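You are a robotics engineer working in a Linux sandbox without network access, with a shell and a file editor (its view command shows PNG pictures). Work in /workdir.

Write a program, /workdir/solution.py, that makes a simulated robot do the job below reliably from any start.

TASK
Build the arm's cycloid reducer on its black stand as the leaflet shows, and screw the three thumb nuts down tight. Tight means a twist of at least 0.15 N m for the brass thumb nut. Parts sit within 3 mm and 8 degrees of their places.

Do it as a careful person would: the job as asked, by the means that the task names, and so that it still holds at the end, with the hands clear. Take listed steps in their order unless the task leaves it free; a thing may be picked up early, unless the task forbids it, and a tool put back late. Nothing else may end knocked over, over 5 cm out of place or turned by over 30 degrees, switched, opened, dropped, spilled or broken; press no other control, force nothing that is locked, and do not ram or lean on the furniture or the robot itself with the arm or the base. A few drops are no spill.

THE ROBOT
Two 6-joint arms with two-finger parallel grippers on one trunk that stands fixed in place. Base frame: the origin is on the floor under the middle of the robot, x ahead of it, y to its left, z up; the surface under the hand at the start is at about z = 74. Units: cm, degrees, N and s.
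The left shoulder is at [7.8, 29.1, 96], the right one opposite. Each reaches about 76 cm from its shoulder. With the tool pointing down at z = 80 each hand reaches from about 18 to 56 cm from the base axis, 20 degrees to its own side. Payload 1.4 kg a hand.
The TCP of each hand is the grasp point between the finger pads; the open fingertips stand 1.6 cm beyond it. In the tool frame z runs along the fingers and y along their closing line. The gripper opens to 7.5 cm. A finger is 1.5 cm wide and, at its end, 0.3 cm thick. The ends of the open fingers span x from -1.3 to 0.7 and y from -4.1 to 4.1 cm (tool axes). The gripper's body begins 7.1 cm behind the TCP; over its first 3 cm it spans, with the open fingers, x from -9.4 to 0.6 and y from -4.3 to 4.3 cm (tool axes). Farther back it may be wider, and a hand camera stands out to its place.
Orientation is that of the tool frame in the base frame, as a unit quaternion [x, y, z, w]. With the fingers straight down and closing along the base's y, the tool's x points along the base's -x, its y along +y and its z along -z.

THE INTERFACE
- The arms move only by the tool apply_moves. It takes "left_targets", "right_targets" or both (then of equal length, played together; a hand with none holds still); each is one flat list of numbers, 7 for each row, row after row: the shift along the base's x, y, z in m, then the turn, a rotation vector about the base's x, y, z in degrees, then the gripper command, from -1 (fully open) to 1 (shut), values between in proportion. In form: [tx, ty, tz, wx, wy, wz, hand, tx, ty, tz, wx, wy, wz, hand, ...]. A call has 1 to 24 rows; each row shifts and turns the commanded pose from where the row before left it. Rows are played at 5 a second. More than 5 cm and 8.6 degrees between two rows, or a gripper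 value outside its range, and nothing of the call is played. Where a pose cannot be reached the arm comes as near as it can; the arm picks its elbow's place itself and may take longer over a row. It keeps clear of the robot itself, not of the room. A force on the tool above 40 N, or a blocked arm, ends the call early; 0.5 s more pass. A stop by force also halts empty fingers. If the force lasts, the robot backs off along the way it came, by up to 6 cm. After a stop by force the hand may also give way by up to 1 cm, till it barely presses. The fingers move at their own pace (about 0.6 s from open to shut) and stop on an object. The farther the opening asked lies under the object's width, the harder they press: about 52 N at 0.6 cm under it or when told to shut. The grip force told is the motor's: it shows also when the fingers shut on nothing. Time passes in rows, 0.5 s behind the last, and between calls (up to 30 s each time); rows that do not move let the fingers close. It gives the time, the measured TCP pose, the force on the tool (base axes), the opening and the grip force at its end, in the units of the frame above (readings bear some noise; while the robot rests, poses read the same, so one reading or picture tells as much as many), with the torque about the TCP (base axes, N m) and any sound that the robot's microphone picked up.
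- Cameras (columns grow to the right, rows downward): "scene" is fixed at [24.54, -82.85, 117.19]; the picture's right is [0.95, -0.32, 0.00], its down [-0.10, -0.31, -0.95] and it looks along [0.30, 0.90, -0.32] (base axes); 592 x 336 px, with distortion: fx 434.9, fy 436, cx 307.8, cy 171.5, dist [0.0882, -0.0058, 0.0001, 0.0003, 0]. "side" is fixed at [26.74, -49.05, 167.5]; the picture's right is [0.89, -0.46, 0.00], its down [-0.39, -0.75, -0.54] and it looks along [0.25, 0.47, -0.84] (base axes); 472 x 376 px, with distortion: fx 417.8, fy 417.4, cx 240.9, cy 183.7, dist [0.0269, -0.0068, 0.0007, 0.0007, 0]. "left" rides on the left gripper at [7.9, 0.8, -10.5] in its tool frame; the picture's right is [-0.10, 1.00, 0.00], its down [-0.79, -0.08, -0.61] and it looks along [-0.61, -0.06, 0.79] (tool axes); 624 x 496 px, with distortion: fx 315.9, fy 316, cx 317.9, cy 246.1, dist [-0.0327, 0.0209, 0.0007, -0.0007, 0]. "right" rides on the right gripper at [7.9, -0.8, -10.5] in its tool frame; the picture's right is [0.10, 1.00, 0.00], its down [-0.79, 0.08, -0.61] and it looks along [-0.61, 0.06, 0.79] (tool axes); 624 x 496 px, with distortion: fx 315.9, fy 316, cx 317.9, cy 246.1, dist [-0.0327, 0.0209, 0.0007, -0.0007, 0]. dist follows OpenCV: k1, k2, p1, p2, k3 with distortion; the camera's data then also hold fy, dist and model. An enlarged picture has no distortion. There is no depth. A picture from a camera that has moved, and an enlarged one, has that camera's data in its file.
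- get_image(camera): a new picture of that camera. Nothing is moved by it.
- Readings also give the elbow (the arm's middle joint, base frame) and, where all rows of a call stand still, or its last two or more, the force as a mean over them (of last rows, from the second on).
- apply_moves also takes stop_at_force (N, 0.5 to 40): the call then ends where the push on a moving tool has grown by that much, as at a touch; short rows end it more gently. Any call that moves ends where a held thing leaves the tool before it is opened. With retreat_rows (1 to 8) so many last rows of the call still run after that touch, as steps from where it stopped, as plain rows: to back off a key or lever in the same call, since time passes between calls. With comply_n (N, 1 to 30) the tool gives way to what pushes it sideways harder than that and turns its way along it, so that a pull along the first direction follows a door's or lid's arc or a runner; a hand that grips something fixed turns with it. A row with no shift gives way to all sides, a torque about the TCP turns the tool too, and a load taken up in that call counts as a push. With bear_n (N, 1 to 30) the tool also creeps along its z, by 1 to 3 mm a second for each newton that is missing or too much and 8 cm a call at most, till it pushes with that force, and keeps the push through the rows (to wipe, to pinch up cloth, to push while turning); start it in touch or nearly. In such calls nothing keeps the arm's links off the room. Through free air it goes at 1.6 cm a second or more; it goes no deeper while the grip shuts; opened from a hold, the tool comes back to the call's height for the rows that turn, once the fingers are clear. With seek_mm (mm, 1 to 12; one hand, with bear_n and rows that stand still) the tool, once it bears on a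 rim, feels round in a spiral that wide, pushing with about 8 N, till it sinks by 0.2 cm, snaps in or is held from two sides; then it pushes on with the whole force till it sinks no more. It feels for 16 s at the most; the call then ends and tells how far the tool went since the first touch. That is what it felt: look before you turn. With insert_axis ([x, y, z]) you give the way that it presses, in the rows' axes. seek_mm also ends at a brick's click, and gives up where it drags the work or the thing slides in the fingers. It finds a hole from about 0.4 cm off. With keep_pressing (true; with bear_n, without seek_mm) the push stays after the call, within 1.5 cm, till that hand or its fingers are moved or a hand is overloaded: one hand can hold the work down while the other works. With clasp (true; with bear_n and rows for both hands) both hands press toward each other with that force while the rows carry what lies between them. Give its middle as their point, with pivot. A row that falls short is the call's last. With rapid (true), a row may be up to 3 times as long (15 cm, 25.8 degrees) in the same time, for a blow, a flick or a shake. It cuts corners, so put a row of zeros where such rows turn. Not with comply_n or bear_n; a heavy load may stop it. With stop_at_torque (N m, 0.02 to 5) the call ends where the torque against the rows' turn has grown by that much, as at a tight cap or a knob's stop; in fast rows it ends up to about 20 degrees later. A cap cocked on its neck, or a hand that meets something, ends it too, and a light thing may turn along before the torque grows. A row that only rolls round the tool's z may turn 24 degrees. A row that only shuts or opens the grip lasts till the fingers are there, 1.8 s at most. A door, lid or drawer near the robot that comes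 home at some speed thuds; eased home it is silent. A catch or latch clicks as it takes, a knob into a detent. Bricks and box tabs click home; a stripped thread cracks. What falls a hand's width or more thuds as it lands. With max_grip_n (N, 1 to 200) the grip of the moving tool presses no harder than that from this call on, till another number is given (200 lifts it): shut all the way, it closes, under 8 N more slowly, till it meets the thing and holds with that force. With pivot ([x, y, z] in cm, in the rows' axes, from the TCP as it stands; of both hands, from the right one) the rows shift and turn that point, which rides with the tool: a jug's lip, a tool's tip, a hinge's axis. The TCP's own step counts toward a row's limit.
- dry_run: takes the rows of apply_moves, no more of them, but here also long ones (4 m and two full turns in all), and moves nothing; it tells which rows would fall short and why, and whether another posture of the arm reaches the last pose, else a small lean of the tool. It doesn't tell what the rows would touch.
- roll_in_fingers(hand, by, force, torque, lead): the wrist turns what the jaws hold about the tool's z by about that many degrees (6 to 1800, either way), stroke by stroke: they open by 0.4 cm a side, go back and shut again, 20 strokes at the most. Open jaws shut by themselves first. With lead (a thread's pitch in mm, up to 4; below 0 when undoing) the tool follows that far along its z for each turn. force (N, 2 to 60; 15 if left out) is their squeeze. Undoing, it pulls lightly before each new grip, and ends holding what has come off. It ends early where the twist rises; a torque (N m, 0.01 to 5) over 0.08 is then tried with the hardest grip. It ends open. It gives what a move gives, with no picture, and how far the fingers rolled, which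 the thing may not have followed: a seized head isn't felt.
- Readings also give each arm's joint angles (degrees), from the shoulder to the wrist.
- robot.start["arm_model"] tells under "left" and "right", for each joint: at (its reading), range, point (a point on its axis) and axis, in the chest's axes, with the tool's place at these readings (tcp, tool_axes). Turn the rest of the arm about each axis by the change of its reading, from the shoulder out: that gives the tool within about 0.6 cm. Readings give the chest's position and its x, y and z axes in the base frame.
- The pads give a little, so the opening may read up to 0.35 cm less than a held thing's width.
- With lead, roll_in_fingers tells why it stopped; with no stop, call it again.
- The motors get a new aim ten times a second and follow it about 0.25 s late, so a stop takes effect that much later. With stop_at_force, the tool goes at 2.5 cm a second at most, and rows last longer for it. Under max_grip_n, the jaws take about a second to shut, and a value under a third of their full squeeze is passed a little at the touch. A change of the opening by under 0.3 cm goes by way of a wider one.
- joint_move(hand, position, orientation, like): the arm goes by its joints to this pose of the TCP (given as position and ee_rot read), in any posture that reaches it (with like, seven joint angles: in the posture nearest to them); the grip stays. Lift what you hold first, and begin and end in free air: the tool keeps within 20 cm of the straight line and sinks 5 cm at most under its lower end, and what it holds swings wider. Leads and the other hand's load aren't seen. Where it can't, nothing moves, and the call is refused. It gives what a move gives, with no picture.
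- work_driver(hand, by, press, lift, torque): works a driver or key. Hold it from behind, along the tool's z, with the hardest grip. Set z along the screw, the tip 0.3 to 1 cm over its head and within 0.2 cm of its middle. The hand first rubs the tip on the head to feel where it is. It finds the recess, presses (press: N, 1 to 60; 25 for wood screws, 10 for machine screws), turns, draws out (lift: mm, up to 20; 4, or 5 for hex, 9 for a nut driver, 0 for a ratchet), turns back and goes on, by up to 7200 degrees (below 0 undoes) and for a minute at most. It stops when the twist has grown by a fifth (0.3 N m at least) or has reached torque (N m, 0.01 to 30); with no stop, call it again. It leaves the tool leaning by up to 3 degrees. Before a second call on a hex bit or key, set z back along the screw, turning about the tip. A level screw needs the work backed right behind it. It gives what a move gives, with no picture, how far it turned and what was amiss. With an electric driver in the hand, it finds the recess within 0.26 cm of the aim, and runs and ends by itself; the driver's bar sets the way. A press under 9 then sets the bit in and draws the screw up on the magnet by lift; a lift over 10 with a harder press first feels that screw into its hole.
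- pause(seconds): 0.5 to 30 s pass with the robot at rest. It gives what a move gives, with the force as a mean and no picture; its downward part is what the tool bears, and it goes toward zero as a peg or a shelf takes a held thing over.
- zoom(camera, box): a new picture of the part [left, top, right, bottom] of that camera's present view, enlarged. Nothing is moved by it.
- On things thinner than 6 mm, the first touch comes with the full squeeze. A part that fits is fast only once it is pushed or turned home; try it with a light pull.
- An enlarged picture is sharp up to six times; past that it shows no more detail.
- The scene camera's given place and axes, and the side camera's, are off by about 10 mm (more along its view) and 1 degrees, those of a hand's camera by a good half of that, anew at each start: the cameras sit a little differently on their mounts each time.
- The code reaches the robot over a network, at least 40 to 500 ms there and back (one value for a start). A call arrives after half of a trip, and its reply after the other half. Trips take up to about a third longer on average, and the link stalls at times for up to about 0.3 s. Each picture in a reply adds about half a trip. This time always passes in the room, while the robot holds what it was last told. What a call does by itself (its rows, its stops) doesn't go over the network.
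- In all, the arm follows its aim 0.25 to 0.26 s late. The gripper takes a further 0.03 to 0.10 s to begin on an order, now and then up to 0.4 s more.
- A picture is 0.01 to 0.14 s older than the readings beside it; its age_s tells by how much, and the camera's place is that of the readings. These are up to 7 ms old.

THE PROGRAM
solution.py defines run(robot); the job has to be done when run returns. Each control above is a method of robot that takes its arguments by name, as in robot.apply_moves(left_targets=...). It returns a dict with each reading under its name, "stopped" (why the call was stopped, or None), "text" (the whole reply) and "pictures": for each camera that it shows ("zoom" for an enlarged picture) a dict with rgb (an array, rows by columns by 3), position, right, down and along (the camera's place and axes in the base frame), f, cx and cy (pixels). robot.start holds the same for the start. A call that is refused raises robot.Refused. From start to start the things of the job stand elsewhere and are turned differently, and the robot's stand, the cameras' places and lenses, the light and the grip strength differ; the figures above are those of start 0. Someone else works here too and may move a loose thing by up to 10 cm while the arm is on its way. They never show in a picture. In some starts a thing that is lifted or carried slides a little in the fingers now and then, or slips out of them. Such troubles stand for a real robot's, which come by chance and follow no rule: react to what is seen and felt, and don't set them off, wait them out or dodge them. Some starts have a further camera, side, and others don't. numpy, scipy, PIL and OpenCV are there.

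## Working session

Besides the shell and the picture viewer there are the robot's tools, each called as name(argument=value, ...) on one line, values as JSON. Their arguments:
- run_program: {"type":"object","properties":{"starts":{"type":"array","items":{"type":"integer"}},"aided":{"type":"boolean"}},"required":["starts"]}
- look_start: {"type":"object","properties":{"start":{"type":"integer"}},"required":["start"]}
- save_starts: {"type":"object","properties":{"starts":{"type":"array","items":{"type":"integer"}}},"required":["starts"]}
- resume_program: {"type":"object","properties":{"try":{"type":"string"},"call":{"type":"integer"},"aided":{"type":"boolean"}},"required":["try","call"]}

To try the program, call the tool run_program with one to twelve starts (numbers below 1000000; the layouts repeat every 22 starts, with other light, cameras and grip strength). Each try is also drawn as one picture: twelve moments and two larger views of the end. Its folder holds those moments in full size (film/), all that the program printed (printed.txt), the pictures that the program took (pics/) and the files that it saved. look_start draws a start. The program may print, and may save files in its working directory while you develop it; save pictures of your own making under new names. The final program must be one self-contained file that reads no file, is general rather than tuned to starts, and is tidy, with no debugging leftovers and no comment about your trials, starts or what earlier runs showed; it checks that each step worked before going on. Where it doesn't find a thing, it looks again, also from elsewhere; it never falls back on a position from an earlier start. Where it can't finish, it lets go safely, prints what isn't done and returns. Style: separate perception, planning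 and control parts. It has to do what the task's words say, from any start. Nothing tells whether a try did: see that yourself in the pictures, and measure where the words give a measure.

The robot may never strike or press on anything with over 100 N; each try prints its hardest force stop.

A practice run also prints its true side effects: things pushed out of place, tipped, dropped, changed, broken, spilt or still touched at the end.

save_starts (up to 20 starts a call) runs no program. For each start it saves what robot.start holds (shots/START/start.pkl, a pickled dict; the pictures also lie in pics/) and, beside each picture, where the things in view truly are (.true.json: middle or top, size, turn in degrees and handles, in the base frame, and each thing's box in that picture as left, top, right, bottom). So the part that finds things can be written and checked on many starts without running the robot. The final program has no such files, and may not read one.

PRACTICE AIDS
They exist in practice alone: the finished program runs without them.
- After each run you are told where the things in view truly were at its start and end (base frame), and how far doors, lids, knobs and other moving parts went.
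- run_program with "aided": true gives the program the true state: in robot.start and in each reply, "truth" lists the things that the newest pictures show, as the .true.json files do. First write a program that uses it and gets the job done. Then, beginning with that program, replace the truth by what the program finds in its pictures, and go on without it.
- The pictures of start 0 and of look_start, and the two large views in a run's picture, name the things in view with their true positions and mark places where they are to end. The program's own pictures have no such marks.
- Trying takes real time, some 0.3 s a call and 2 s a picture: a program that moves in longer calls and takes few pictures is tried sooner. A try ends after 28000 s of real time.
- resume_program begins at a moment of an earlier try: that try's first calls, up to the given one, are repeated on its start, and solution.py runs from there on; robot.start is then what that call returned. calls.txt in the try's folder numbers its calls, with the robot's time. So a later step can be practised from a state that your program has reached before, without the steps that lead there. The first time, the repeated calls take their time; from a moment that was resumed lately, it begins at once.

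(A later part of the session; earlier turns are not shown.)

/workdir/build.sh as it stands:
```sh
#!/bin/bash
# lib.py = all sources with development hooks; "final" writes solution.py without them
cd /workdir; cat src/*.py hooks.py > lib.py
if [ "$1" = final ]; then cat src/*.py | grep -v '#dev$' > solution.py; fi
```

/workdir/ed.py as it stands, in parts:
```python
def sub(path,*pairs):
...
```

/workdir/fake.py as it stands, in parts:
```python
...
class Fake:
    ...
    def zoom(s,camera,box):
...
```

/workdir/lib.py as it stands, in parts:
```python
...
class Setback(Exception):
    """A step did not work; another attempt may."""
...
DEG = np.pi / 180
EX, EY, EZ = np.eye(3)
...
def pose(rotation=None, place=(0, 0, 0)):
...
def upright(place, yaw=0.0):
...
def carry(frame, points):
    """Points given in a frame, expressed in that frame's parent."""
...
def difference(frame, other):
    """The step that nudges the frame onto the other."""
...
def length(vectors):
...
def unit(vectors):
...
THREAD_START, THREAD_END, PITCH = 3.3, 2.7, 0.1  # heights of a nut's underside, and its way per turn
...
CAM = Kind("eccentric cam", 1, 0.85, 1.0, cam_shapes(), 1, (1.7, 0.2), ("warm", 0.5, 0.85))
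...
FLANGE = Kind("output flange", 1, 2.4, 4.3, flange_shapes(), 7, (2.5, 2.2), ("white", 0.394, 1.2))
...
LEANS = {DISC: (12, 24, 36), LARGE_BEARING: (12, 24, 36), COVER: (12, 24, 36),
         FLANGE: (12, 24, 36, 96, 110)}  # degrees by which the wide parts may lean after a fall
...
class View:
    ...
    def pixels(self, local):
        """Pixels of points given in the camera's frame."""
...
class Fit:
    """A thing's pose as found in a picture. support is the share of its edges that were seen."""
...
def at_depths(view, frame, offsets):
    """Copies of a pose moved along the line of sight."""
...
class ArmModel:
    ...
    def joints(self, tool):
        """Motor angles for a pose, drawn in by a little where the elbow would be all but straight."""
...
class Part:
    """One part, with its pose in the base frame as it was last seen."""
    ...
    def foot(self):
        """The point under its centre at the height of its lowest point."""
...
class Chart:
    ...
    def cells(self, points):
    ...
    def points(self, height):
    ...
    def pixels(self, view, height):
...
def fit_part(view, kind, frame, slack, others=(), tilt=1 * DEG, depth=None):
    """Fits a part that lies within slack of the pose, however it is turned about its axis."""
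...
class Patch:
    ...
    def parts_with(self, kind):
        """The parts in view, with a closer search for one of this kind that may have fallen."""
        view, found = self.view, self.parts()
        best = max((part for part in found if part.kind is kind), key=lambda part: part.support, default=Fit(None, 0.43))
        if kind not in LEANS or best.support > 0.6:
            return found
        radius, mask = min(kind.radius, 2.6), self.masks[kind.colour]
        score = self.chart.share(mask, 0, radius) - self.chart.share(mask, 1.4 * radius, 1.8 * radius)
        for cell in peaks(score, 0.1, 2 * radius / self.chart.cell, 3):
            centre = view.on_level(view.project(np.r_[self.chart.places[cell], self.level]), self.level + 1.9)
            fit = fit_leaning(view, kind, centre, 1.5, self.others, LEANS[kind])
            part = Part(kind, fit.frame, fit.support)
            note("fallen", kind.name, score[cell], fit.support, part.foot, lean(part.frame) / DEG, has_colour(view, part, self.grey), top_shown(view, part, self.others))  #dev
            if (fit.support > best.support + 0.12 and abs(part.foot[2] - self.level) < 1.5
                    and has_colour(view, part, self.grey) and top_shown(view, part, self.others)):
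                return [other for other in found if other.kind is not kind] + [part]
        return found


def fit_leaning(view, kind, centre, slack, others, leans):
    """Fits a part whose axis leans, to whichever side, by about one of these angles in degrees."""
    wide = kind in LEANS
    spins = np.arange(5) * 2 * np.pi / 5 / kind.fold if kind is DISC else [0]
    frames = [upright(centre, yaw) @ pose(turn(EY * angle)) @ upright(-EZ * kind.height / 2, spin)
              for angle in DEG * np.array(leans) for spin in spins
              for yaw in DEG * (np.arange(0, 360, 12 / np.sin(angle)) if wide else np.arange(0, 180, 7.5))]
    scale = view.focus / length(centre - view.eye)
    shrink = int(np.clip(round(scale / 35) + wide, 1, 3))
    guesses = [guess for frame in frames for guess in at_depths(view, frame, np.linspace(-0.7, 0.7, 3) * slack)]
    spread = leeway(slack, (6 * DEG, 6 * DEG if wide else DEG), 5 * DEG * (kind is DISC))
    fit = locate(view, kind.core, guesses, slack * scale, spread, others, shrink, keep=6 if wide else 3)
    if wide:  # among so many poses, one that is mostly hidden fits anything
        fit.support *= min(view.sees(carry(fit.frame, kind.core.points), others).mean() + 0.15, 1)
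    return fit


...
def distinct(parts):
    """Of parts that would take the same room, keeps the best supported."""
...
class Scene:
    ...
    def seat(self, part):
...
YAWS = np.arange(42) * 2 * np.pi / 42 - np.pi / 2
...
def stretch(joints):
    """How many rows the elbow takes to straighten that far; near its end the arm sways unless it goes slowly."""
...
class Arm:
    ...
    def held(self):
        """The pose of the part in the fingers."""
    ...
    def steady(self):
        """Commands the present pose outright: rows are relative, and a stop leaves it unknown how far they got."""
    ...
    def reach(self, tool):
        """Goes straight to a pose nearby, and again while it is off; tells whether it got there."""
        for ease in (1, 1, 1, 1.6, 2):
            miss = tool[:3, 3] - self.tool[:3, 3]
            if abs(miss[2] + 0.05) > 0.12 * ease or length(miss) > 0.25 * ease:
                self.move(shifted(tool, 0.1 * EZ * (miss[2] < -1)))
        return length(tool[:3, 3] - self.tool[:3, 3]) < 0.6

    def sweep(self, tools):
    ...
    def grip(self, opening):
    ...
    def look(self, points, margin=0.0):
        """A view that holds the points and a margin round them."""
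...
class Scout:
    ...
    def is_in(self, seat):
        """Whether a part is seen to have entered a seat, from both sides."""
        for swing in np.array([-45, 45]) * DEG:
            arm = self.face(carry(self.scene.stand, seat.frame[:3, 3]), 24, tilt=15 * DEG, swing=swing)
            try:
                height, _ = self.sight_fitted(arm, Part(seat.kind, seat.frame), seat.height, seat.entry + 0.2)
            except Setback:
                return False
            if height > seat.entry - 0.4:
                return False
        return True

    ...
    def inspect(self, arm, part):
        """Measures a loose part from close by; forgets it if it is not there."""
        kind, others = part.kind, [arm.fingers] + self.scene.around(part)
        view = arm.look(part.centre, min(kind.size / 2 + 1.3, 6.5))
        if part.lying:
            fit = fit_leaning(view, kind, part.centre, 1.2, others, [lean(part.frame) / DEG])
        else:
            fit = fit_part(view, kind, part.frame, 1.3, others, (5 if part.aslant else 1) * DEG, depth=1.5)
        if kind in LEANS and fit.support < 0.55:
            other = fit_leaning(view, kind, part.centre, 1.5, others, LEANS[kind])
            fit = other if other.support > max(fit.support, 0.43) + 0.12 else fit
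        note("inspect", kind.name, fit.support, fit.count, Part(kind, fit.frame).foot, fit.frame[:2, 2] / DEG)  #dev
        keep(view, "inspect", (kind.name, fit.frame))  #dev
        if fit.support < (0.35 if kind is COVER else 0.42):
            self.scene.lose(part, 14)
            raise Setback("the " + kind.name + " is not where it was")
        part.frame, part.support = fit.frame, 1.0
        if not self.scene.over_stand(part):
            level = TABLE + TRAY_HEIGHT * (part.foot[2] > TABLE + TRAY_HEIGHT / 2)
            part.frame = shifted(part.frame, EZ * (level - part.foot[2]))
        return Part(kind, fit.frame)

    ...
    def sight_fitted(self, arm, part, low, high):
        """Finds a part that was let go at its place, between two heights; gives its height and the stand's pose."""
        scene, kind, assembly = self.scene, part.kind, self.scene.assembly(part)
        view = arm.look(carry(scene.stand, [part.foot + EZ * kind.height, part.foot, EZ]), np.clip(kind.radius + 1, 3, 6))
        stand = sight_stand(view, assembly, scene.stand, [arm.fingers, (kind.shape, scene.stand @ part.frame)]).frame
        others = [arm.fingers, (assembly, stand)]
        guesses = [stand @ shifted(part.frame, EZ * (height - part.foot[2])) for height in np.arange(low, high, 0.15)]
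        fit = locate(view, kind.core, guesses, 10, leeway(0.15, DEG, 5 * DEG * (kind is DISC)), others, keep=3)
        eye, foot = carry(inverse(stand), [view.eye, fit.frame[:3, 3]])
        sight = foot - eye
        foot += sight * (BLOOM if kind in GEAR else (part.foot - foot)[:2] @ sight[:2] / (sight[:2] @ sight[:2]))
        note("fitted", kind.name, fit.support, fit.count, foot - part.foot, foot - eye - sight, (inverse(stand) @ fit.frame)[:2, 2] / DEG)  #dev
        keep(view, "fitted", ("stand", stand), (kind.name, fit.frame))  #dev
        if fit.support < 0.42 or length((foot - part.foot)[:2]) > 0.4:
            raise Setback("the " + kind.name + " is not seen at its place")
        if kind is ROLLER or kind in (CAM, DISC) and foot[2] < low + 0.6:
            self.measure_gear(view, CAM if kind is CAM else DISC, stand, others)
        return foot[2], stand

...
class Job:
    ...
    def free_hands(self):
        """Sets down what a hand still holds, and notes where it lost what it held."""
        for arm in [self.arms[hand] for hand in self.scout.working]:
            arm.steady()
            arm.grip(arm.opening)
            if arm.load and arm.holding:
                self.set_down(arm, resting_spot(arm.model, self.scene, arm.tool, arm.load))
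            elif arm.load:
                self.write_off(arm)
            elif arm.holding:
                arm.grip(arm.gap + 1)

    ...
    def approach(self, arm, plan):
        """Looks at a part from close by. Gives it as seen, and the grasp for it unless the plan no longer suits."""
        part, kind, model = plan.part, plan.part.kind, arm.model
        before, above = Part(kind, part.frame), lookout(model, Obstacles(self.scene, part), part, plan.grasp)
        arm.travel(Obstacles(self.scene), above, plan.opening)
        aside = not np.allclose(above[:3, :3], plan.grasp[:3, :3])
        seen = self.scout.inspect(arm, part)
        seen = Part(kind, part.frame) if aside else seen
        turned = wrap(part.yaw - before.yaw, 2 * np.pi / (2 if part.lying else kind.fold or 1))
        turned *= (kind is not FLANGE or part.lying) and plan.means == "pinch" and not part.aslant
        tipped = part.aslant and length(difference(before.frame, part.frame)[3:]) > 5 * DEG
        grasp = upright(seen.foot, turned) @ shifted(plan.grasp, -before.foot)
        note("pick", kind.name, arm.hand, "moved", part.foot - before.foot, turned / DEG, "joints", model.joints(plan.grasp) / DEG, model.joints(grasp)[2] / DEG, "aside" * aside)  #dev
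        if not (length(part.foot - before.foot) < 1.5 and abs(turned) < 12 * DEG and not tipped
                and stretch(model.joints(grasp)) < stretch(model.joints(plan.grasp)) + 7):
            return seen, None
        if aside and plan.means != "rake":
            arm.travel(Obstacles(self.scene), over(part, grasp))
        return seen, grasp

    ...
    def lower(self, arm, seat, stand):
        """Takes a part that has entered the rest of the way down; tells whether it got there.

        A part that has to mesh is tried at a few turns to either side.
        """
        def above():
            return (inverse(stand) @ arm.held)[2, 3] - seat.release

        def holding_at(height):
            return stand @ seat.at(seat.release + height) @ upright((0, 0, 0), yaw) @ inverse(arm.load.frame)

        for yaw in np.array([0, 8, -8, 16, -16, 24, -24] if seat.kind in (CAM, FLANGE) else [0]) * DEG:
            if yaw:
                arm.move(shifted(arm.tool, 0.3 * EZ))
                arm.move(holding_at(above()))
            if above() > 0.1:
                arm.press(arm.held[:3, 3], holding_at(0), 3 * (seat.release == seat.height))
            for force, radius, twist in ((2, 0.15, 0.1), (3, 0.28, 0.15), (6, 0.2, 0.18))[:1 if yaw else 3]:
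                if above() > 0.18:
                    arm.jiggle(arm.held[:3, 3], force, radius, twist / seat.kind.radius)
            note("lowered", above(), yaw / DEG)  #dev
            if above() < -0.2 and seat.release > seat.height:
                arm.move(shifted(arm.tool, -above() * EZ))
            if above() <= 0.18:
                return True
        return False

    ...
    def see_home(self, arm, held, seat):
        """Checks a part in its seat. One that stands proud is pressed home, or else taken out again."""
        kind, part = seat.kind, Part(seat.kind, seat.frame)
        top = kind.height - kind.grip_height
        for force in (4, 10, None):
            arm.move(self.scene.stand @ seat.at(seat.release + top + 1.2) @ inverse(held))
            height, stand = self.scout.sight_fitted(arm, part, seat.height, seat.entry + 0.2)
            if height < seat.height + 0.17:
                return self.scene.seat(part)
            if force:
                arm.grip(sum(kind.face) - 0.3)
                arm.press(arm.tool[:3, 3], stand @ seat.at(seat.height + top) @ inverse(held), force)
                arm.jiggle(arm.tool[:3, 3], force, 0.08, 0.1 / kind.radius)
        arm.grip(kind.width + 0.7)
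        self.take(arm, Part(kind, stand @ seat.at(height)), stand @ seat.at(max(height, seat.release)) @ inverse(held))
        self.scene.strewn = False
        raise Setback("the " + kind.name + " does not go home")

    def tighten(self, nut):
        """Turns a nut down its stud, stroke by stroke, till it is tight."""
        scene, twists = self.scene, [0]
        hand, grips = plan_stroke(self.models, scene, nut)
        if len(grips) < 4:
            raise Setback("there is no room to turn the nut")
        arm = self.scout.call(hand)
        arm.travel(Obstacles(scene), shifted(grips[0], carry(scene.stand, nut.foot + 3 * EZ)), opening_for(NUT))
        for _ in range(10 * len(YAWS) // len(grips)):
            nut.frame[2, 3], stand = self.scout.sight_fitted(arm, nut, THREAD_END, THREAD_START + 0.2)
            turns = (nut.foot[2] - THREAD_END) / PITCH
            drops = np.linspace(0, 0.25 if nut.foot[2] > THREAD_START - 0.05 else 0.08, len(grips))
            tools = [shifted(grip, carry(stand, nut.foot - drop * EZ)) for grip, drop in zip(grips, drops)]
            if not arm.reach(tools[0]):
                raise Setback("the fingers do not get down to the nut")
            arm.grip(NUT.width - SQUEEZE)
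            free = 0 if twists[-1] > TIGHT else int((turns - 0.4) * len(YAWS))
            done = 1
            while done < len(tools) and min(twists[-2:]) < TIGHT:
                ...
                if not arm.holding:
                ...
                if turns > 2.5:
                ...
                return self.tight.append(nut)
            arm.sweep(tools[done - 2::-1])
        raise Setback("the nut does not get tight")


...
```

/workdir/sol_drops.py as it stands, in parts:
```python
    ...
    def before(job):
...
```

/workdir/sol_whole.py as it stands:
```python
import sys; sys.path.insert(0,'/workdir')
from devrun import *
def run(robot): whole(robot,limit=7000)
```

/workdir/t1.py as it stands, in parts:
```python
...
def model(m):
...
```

```bash
cd /workdir; cat > e7.py <<'EOF'
from ed import *
sub('60','''        for arm in [self.arms[hand] for hand in self.scout.working]:
            arm.steady()
            arm.grip(arm.opening)
''','''        for arm in self.arms.values():
            arm.steady()
        for arm in [self.arms[hand] for hand in self.scout.working]:
            arm.grip(arm.opening)
''',
'''        for yaw in np.array([0, 8, -8, 16, -16, 24, -24] if seat.kind in (CAM, FLANGE) else [0]) * DEG:
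''','''        meshing, jiggles = seat.kind in (CAM, FLANGE), ((2, 0.15, 0.1), (3, 0.28, 0.15), (6, 0.2, 0.18))
        for yaw in np.array([0, 8, -8, 16, -16, 24, -24] if meshing else [0]) * DEG:
''',
'''            for force, radius, twist in ((2, 0.15, 0.1), (3, 0.28, 0.15), (6, 0.2, 0.18))[:1 if yaw else 3]:
''','''            for force, radius, twist in jiggles[:1 if yaw else 2 if meshing else 3]:
''',
'''            if height < seat.height + 0.17:
                return self.scene.seat(part)
''','''            if height is None:
                raise Setback("the " + kind.name + " is not seen at its place")
            if height < seat.height + 0.17:
                return self.scene.seat(part)
''',
'''            nut.frame[2, 3], stand = self.scout.sight_fitted(arm, nut, THREAD_END, THREAD_START + 0.2)
''','''            height, stand = self.scout.sight_fitted(arm, nut, THREAD_END, THREAD_START + 0.2)
            nut.frame[2, 3] = height or nut.foot[2]  # the cover's hub may hide the nut
''',
'''            arm.sweep(tools[done - 2::-1])
''','''            nut.frame[2, 3] = max(nut.foot[2] - PITCH * done / len(YAWS), THREAD_END)
            arm.sweep(tools[done - 2::-1])
''')
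sub('50','(1, 1, 1, 1.6, 2)','(1, 1, 1, 1.6, 2, 2.4, 2.4)')
sub('55','''            try:
                height, _ = self.sight_fitted(arm, Part(seat.kind, seat.frame), seat.height, seat.entry + 0.2)
            except Setback:
                return False
            if height > seat.entry - 0.4:
''','''            height, _ = self.sight_fitted(arm, Part(seat.kind, seat.frame), seat.height, seat.entry + 0.2)
            if height is None or height > seat.entry - 0.4:
''',
'''        """Finds a part that was let go at its place, between two heights; gives its height and the stand's pose."""
''','''        """Looks for a part at its place, between two heights; gives its height or None, and the stand's pose."""
''',
'''            raise Setback("the " + kind.name + " is not seen at its place")
''','''            return None, stand
''',
'''        if kind in LEANS and fit.support < 0.55:
            other = fit_leaning(view, kind, part.centre, 1.5, others, LEANS[kind])
            fit = other if other.support > max(fit.support, 0.43) + 0.12 else fit
''','''        if fit.support < 0.55 and (kind in LEANS or part.lying):
            other = (fit_leaning(view, kind, part.centre, 1.5, others, LEANS[kind]) if kind in LEANS
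                     else fit_part(view, kind, upright(part.foot), 1.3, others, depth=1.5))
            fit = other if other.support > max(fit.support, 0.43) + 0.12 else fit
''')
sub('60','''        tipped = part.aslant and length(difference(before.frame, part.frame)[3:]) > 5 * DEG
''','''        tipped = part.lying != before.lying or part.aslant and length(difference(before.frame, part.frame)[3:]) > 5 * DEG
''')
sub('36','''    guesses = [guess for frame in frames for guess in at_depths(view, frame, np.linspace(-0.7, 0.7, 3) * slack)]
''','''    depths = slack * (np.linspace(-0.7, 0.7, 3) if wide else np.linspace(-1.1, 1.1, 5))
    guesses = [guess for frame in frames for guess in at_depths(view, frame, depths)]
''')
EOF
python e7.py && ./build.sh final && python chk.py; cat chk.py; awk 'length>120 {print FILENAME": "FNR": "length}' solution.py; wc -l solution.py
```

```text
unused def __lt__
unused attr index
2524 lines; long: 6
"""static check of the final file: undefined and unused names, long lines"""
import ast,builtins,sys,re,subprocess
src=subprocess.run("cat src/*.py | grep -v '#dev$'",shell=True,capture_output=True,text=True).stdout; t=ast.parse(src); ns={}; exec(compile(t,'f','exec'),ns)
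words=re.findall(r'\w+',src)
from collections import Counter; C=Counter(words)
for n in ast.walk(t):
    if isinstance(n,(ast.FunctionDef,ast.ClassDef)) and C[n.name]<2 and n.name!='run': print('unused def',n.name)
    if isinstance(n,ast.Attribute) and isinstance(n.ctx,ast.Store) and not any(isinstance(m,ast.Attribute) and m.attr==n.attr and isinstance(m.ctx,ast.Load) for m in ast.walk(t)): print('unused attr',n.attr)
for k in ns:
    if C[k]==1: print('unused global',k)
tops=[f for n in t.body for f in ([n] if isinstance(n,ast.FunctionDef) else n.body if isinstance(n,ast.ClassDef) else []) if isinstance(f,ast.FunctionDef)]
for f in tops:
    st={n.id for n in ast.walk(f) if isinstance(n,ast.Name) and isinstance(n.ctx,ast.Store)}|{n.arg for n in ast.walk(f) if isinstance(n,ast.arg)}|{n.name for n in ast.walk(f) if isinstance(n,(ast.FunctionDef,ast.ExceptHandler)) and n is not f and n.name}
    ld={n.id for n in ast.walk(f) if isinstance(n,ast.Name) and isinstance(n.ctx,ast.Load)}
    for n in ld-st-set(ns)-set(dir(builtins)): print('undefined',n,'in',f.name)
    for n in st-ld-{'_','self'}: print('unused',n,'in',f.name)
print(len(src.split('\n')),'lines; long:',sum(len(l)>120 for l in src.split('\n')))
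solution.py: 974: 121
solution.py: 1115: 121
solution.py: 1845: 121
solution.py: 2097: 126
solution.py: 2108: 122
solution.py: 2282: 121
2523 solution.py
```

```bash
cd /workdir; cat src/30_vision.py; sed -n 42,60p src/55_scout.py
```

```text
# ======================================================================================
# Perception
# ======================================================================================

BLOOM = 0.0055  # a part looks nearer than it is by this share of its distance


class View:
    """An undistorted picture with its camera's lens and pose."""

    def __init__(self, picture, camera):
        self.rgb = np.ascontiguousarray(picture["rgb"], np.uint8)
        self.focus = float(picture["f"])
        self.centre = np.array([picture["cx"], picture["cy"]], float)
        self.size = np.array(self.rgb.shape[1::-1])
        self.camera = camera
        self.smooth = cv2.GaussianBlur(self.rgb.astype(np.float32), (0, 0), 0.6)
        self._grain = {}

    @property
    def eye(self):
        return self.camera[:3, 3]

    def pixels(self, local):
        """Pixels of points given in the camera's frame."""
        return local[..., :2] / np.maximum(local[..., 2:], 1e-3) * self.focus + self.centre

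    def project(self, points):
        return self.pixels(carry(inverse(self.camera), points))

    def shows(self, pixels, border=3):
        return ((pixels >= border) & (pixels < self.size - 1 - border)).all(-1)

    def sees(self, points, others):
        """Which points are in the picture and not behind one of the other things (shape, pose)."""
        seen = self.shows(self.project(points))
        for shape, frame in others:
            seen[seen] = ~shape.hides(carry(inverse(frame), points[seen]), carry(inverse(frame), self.eye), 0.1)
        return seen

    def rays(self, pixels):
        flat = (np.asarray(pixels, float) - self.centre) / self.focus
        return np.concatenate([flat, np.ones_like(flat[..., :1])], -1) @ self.camera[:3, :3].T

    def on_level(self, pixels, height):
        rays = self.rays(pixels)
        return self.eye + rays * (height - self.eye[2]) / np.minimum(rays[..., 2:], -1e-3)

    def colours(self, pixels):
        grid = np.asarray(pixels, np.float32)
        rows = grid.reshape(len(grid), -1, 2)
        found = cv2.remap(self.smooth, rows, None, cv2.INTER_LINEAR, borderMode=cv2.BORDER_REPLICATE)
        return found.reshape(grid.shape[:-1] + (3,))

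    def grain(self, shrink):
        """The edge directions in a shrunk copy of the picture."""
        if shrink not in self._grain:
            width, height = self.size // shrink
            whole = self.smooth[:height * shrink, :width * shrink]
            self._grain[shrink] = edge_directions(cv2.resize(whole, (width, height), interpolation=cv2.INTER_AREA))
        return self._grain[shrink]


def edge_directions(colours):
    """Edge directions as double-angle vectors of length up to one."""
    gx, gy = cv2.Scharr(colours, -1, 1, 0) / 32, cv2.Scharr(colours, -1, 0, 1) / 32
    xx, yy, xy = (cv2.transform(a * b, np.ones((1, 3))) for a, b in ((gx, gx), (gy, gy), (gx, gy)))
    total = xx + yy + 7.0 ** 2
    return cv2.GaussianBlur(np.dstack([(xx - yy) / total, 2 * xy / total]), (0, 0), 0.6)


class Outline:
    """The edges of a shape at a pose that a view should show, given what stands in the way."""

    def __init__(self, view, shape, frame, others=(), border=3):
        points, tangents, bright = shape.edges(carry(inverse(frame), view.eye))
        self.relative = inverse(view.camera) @ frame
        pixels = view.pixels(carry(self.relative, points))
        index = np.nonzero(view.shows(pixels, border))[0]
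        index = index[~shape.hides(points[index], carry(inverse(frame), view.eye), -0.012)]
        for other, where in others:
            back = inverse(where)
            index = index[~other.hides(carry(back @ frame, points[index]), carry(back, view.eye), 0.04)]
        self.index, self.points, self.pixels = index, points[index], pixels[index]
        along = unit(view.pixels(carry(self.relative, self.points + 0.01 * tangents[index])) - self.pixels)
        self.normals = along[:, ::-1] * [1, -1]
        brighter = view.pixels(carry(self.relative, self.points + 0.01 * bright[index])) - self.pixels
        self.signs = np.sign((brighter * self.normals).sum(1).round(6))

    def crossings(self, view, reach, keep=5):
        """Offsets along each normal at which the picture has an edge, and a weight for each."""
        offsets = np.arange(-reach - 1.5, reach + 1.75, 0.5)
        grid = self.pixels[:, None] + offsets[:, None] * self.normals[:, None]
        along = (self.normals[:, ::-1] * [1, -1])[:, None]
        profile = sum(view.colours(grid + side * along) for side in (-1, 0, 1)) / 3
        slope = profile[:, 2:] - profile[:, :-2]
        slope = (slope[:, :-2] + 2 * slope[:, 1:-1] + slope[:, 2:]) / 4
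        strength = length(slope) * (slope.sum(2) * self.signs[:, None] >= 0)
        before, here, after = strength[:, :-2], strength[:, 1:-1], strength[:, 2:]
        peaks = np.where((here > before) & (here >= after) & (here > 2.5), here, 0)
        places = offsets[3:-3] + 0.25 * (after - before) / np.maximum(2 * here - before - after, 1e-6)
        best = np.argsort(-peaks, 1)[:, :keep]
        peaks, places = np.take_along_axis(peaks, best, 1), np.take_along_axis(places, best, 1)
        return np.where(peaks > 0, places, 0), peaks ** 2 / (peaks ** 2 + 9.0 ** 2)


class Fit:
    """A thing's pose as found in a picture. support is the share of its edges that were seen."""

    def __init__(self, frame, support=0.0):
        self.frame, self.support = frame, support
        self.count = 0  #dev


def leeway(shift, tilt, yaw):
    """Covariance of a pose in its own axes, from standard deviations."""
    deviations = np.r_[np.broadcast_to(shift, 3), np.broadcast_to(tilt, 2), yaw]
    return np.diag(np.maximum(deviations, 1e-5) ** 2)


def search(view, shape, frames, radius, others=(), shrink=2, keep=1):
    """Slides the outline of each pose over the picture; gives the best (score, pose) pairs."""
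    reach = int(radius / shrink) + 1
    grain = cv2.copyMakeBorder(view.grain(shrink), *[reach + 1] * 4, cv2.BORDER_CONSTANT, value=0)
    found = []
    for frame in frames:
        outline = Outline(view, shape, frame, others)
        if len(outline.points) < 12:
            continue
        cells = np.round((outline.pixels + 0.5) / shrink - 0.5).astype(int)
        low, high = cells.min(0), cells.max(0) + 1
        template = np.zeros((high[1] - low[1], high[0] - low[0], 2), np.float32)
        x, y = outline.normals.T
        np.add.at(template, (cells[:, 1] - low[1], cells[:, 0] - low[0]), np.c_[x * x - y * y, 2 * x * y])
        window = grain[low[1] + 1:high[1] + 2 * reach + 1, low[0] + 1:high[0] + 2 * reach + 1]
        _, score, _, at = cv2.minMaxLoc(cv2.matchTemplate(window, template, cv2.TM_CCORR))
        depth = carry(outline.relative, outline.points.mean(0))[2]
        shift = view.camera[:3, :2] @ (np.array(at) - reach) * shrink * depth / view.focus
        found.append((score / len(cells), shifted(frame, shift)))
    return sorted(found, key=lambda pair: -pair[0])[:keep]


def refine(view, shape, frame, spread, others=(), expected=None, reaches=(6, 3)):
    """Fits a pose to the picture's edges. spread is its covariance about the expected pose."""
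    expected = frame if expected is None else expected
    prior = np.linalg.inv(spread)
    for reach in reaches:
        outline = Outline(view, shape, frame, others)
        if len(outline.points) < 12:
            return Fit(frame)
        offsets, strengths = outline.crossings(view, reach)
        rows = np.arange(len(offsets))
        for width in np.geomspace(reach / 2, max(reach / 6, 0.55), 5):
            relative = inverse(view.camera) @ frame
            local = carry(relative, outline.points)
            misses = offsets - ((view.pixels(local) - outline.pixels) * outline.normals).sum(1)[:, None]
            weights = strengths * np.exp(-0.5 * (misses / width) ** 2)
            chosen = weights.argmax(1)
            weight, miss = weights[rows, chosen], misses[rows, chosen]
            pull = np.c_[outline.normals, -(outline.normals * local[:, :2]).sum(1) / local[:, 2]]
            pull = (pull * view.focus / local[:, 2:]) @ relative[:3, :3]
            jacobian = np.c_[pull, np.cross(outline.points, pull)]
            information = jacobian.T @ (weight[:, None] * jacobian) + prior
            step = np.linalg.solve(information, jacobian.T @ (weight * miss) - prior @ difference(expected, frame))
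            frame = nudged(frame, step)
    support = (strengths * np.exp(-0.5 * (misses / 0.7) ** 2)).max(1).mean()
    return Fit(frame, support)


def at_depths(view, frame, offsets):
    """Copies of a pose moved along the line of sight."""
    sight = unit(frame[:3, 3] - view.eye)
    return [shifted(frame, sight * offset) for offset in offsets]


def locate(view, shape, frames, radius, spread, others=(), shrink=2, keep=2):
    """The best fit near any of the given poses; radius is how far off they may be, in pixels."""
    fits = [refine(view, shape, frame, spread, others, reaches=(3 * shrink, 3))
            for _, frame in search(view, shape, frames, radius, others, shrink, keep)]
    return max(fits, key=lambda fit: fit.support, default=Fit(frames[0]))


def best_turns(view, marks, frame, period, others=(), keep=2):
    """Copies of a pose turned about its axis so that the marks fall on edges, the best first."""
    step, scores = 2 * DEG, []
    frames = [frame @ upright((0, 0, 0), yaw) for yaw in np.arange(-period / 2, period / 2, step)]
    width = max(1.0, 0.5 * step * length(marks.points[:, :2]).max() * view.focus / length(frame[:3, 3] - view.eye))
    for turned in frames:
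        outline = Outline(view, marks, turned, others)
        offsets, strengths = outline.crossings(view, np.ceil(2 * width)) if len(outline.points) else np.zeros((2, 1, 1))
        scores.append((strengths * np.exp(-0.5 * (offsets / width) ** 2)).max(1).sum() / (len(offsets) + 3))
    scores = np.array(scores)
    peaks = (scores >= np.roll(scores, 1)) & (scores >= np.roll(scores, -1))
    return [frames[index] for index in np.argsort(-scores * peaks)[:keep]]


        return arm

    def stand_places(self, hand):
        """Places where the stand may be, the likeliest first."""
        if self.scene.stand is not None:
            yield self.scene.stand[:3, 3]
        arm, doubtful = self.arms[hand], []
        for x, y in ((45, 8), (36, 34), (38, -14)):
            target = np.array([x, y * arm.kinematics.side, TABLE + PLATE_HEIGHT])
            view = self.face(target, 38, hands=[hand]).look(target, 100)
            for score, place in dark_squares(view, [arm.fingers]):
                note("dark", score, place)  #dev
                if score > 0.45:
                    yield place
                else:
                    doubtful.append((score, place))
        yield from (place for _, place in sorted(doubtful, key=lambda pair: -pair[0]))

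    def spot_stand(self, hand):
```

```bash
cd /workdir; awk 'length>120 {print FNR": "$0}' solution.py; grep -n "\.index" src/*.py t*.py | head
```

```text
974:         best = max((part for part in found if part.kind is kind), key=lambda part: part.support, default=Fit(None, 0.43))
1115:         parts = distinct(parts + [part for part in self.loose + self.doubtful if not empty[self.chart.cells(part.foot)]])
1845:         picture = self.robot.zoom(camera=self.hand, box=np.r_[centre - half, centre + half].tolist())["pictures"]["zoom"]
2097:         if length(np.cross(fit.frame[:3, 3] - arm.held[:3, 3], unit(arm.held[:3, 3] - view.eye))) > 0.04 or fit.support < 0.3:
2108:         view = arm.look(carry(scene.stand, [part.foot + EZ * kind.height, part.foot, EZ]), np.clip(kind.radius + 1, 3, 6))
2282:         tipped = part.lying != before.lying or part.aslant and length(difference(before.frame, part.frame)[3:]) > 5 * DEG
src/30_vision.py:84:        self.index, self.points, self.pixels = index, points[index], pixels[index]
t41.py:12:    sc.loose=[p for p in sc.loose if KINDS.index(p.kind)>=KINDS.index(k)]
t42.py:9:      sc.loose=[p for p in sc.loose if KINDS.index(p.kind)>KINDS.index(k) or p is part]
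tune.py:37:            Jp=np.array([((s.edges(eye)[0][o.index]-o.points)*pull).sum(1)/1e-4 for s in sh[1:]]).T
```

```bash
cd /workdir; cat > e8.py <<'EOF'
from ed import *
sub('30','self.index, self.points, self.pixels = index, points[index], pixels[index]','self.points, self.pixels = points[index], pixels[index]')
sub('36','''        best = max((part for part in found if part.kind is kind), key=lambda part: part.support, default=Fit(None, 0.43))
        if kind not in LEANS or best.support > 0.6:
''','''        best = max((part.support for part in found if part.kind is kind), default=0.43)
        if kind not in LEANS or best > 0.6:
''','fit.support > best.support + 0.12 and','fit.support > best + 0.12 and',
'''        parts = distinct(parts + [part for part in self.loose + self.doubtful if not empty[self.chart.cells(part.foot)]])
''','''        known = [part for part in self.loose + self.doubtful if not empty[self.chart.cells(part.foot)]]
        parts = distinct(parts + known)
''')
sub('50','''        picture = self.robot.zoom(camera=self.hand, box=np.r_[centre - half, centre + half].tolist())["pictures"]["zoom"]
''','''        box = np.r_[centre - half, centre + half].tolist()
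        picture = self.robot.zoom(camera=self.hand, box=box)["pictures"]["zoom"]
''')
sub('55','''        if length(np.cross(fit.frame[:3, 3] - arm.held[:3, 3], unit(arm.held[:3, 3] - view.eye))) > 0.04 or fit.support < 0.3:
''','''        slid = length(np.cross((fit.frame - arm.held)[:3, 3], unit(arm.held[:3, 3] - view.eye)))
        if slid > 0.04 or fit.support < 0.3:
''',
'''        view = arm.look(carry(scene.stand, [part.foot + EZ * kind.height, part.foot, EZ]), np.clip(kind.radius + 1, 3, 6))
''','''        view = arm.look(carry(scene.stand, [part.top, part.foot, EZ]), np.clip(kind.radius + 1, 3, 6))
''')
sub('60','''        tipped = part.lying != before.lying or part.aslant and length(difference(before.frame, part.frame)[3:]) > 5 * DEG
''','''        tipped = part.aslant and length(difference(before.frame, part.frame)[3:]) > 5 * DEG
''','''        if not (length(part.foot - before.foot) < 1.5 and abs(turned) < 12 * DEG and not tipped
                and stretch(model.joints(grasp)) < stretch(model.joints(plan.grasp)) + 7):
''','''        if (length(part.foot - before.foot) > 1.5 or abs(turned) > 12 * DEG or tipped or part.lying != before.lying
                or not stretch(model.joints(grasp)) < stretch(model.joints(plan.grasp)) + 7):
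''')
EOF
python e8.py && ./build.sh final && python chk.py; cp sol_whole.py solution.py; rm -rf src_035; cp -r src src_035
python - <<'EOF'
used=set(range(48))|{49,50,51,53,54,55,57,58,59,61,62,64,65,66,72,73,80,86,88,94,110}
for L in range(22): print(L,[s for s in range(L,160,22) if s not in used][:3],end='; ')
EOF
```

```text
unused def __lt__
2527 lines; long: 0
0 [132, 154]; 1 [67, 89, 111]; 2 [68, 90, 112]; 3 [69, 91, 113]; 4 [48, 70, 92]; 5 [71, 93, 115]; 6 [116, 138]; 7 [95, 117, 139]; 8 [52, 74, 96]; 9 [75, 97, 119]; 10 [76, 98, 120]; 11 [77, 99, 121]; 12 [56, 78, 100]; 13 [79, 101, 123]; 14 [102, 124, 146]; 15 [81, 103, 125]; 16 [60, 82, 104]; 17 [83, 105, 127]; 18 [84, 106, 128]; 19 [63, 85, 107]; 20 [108, 130, 152]; 21 [87, 109, 131]; 
```

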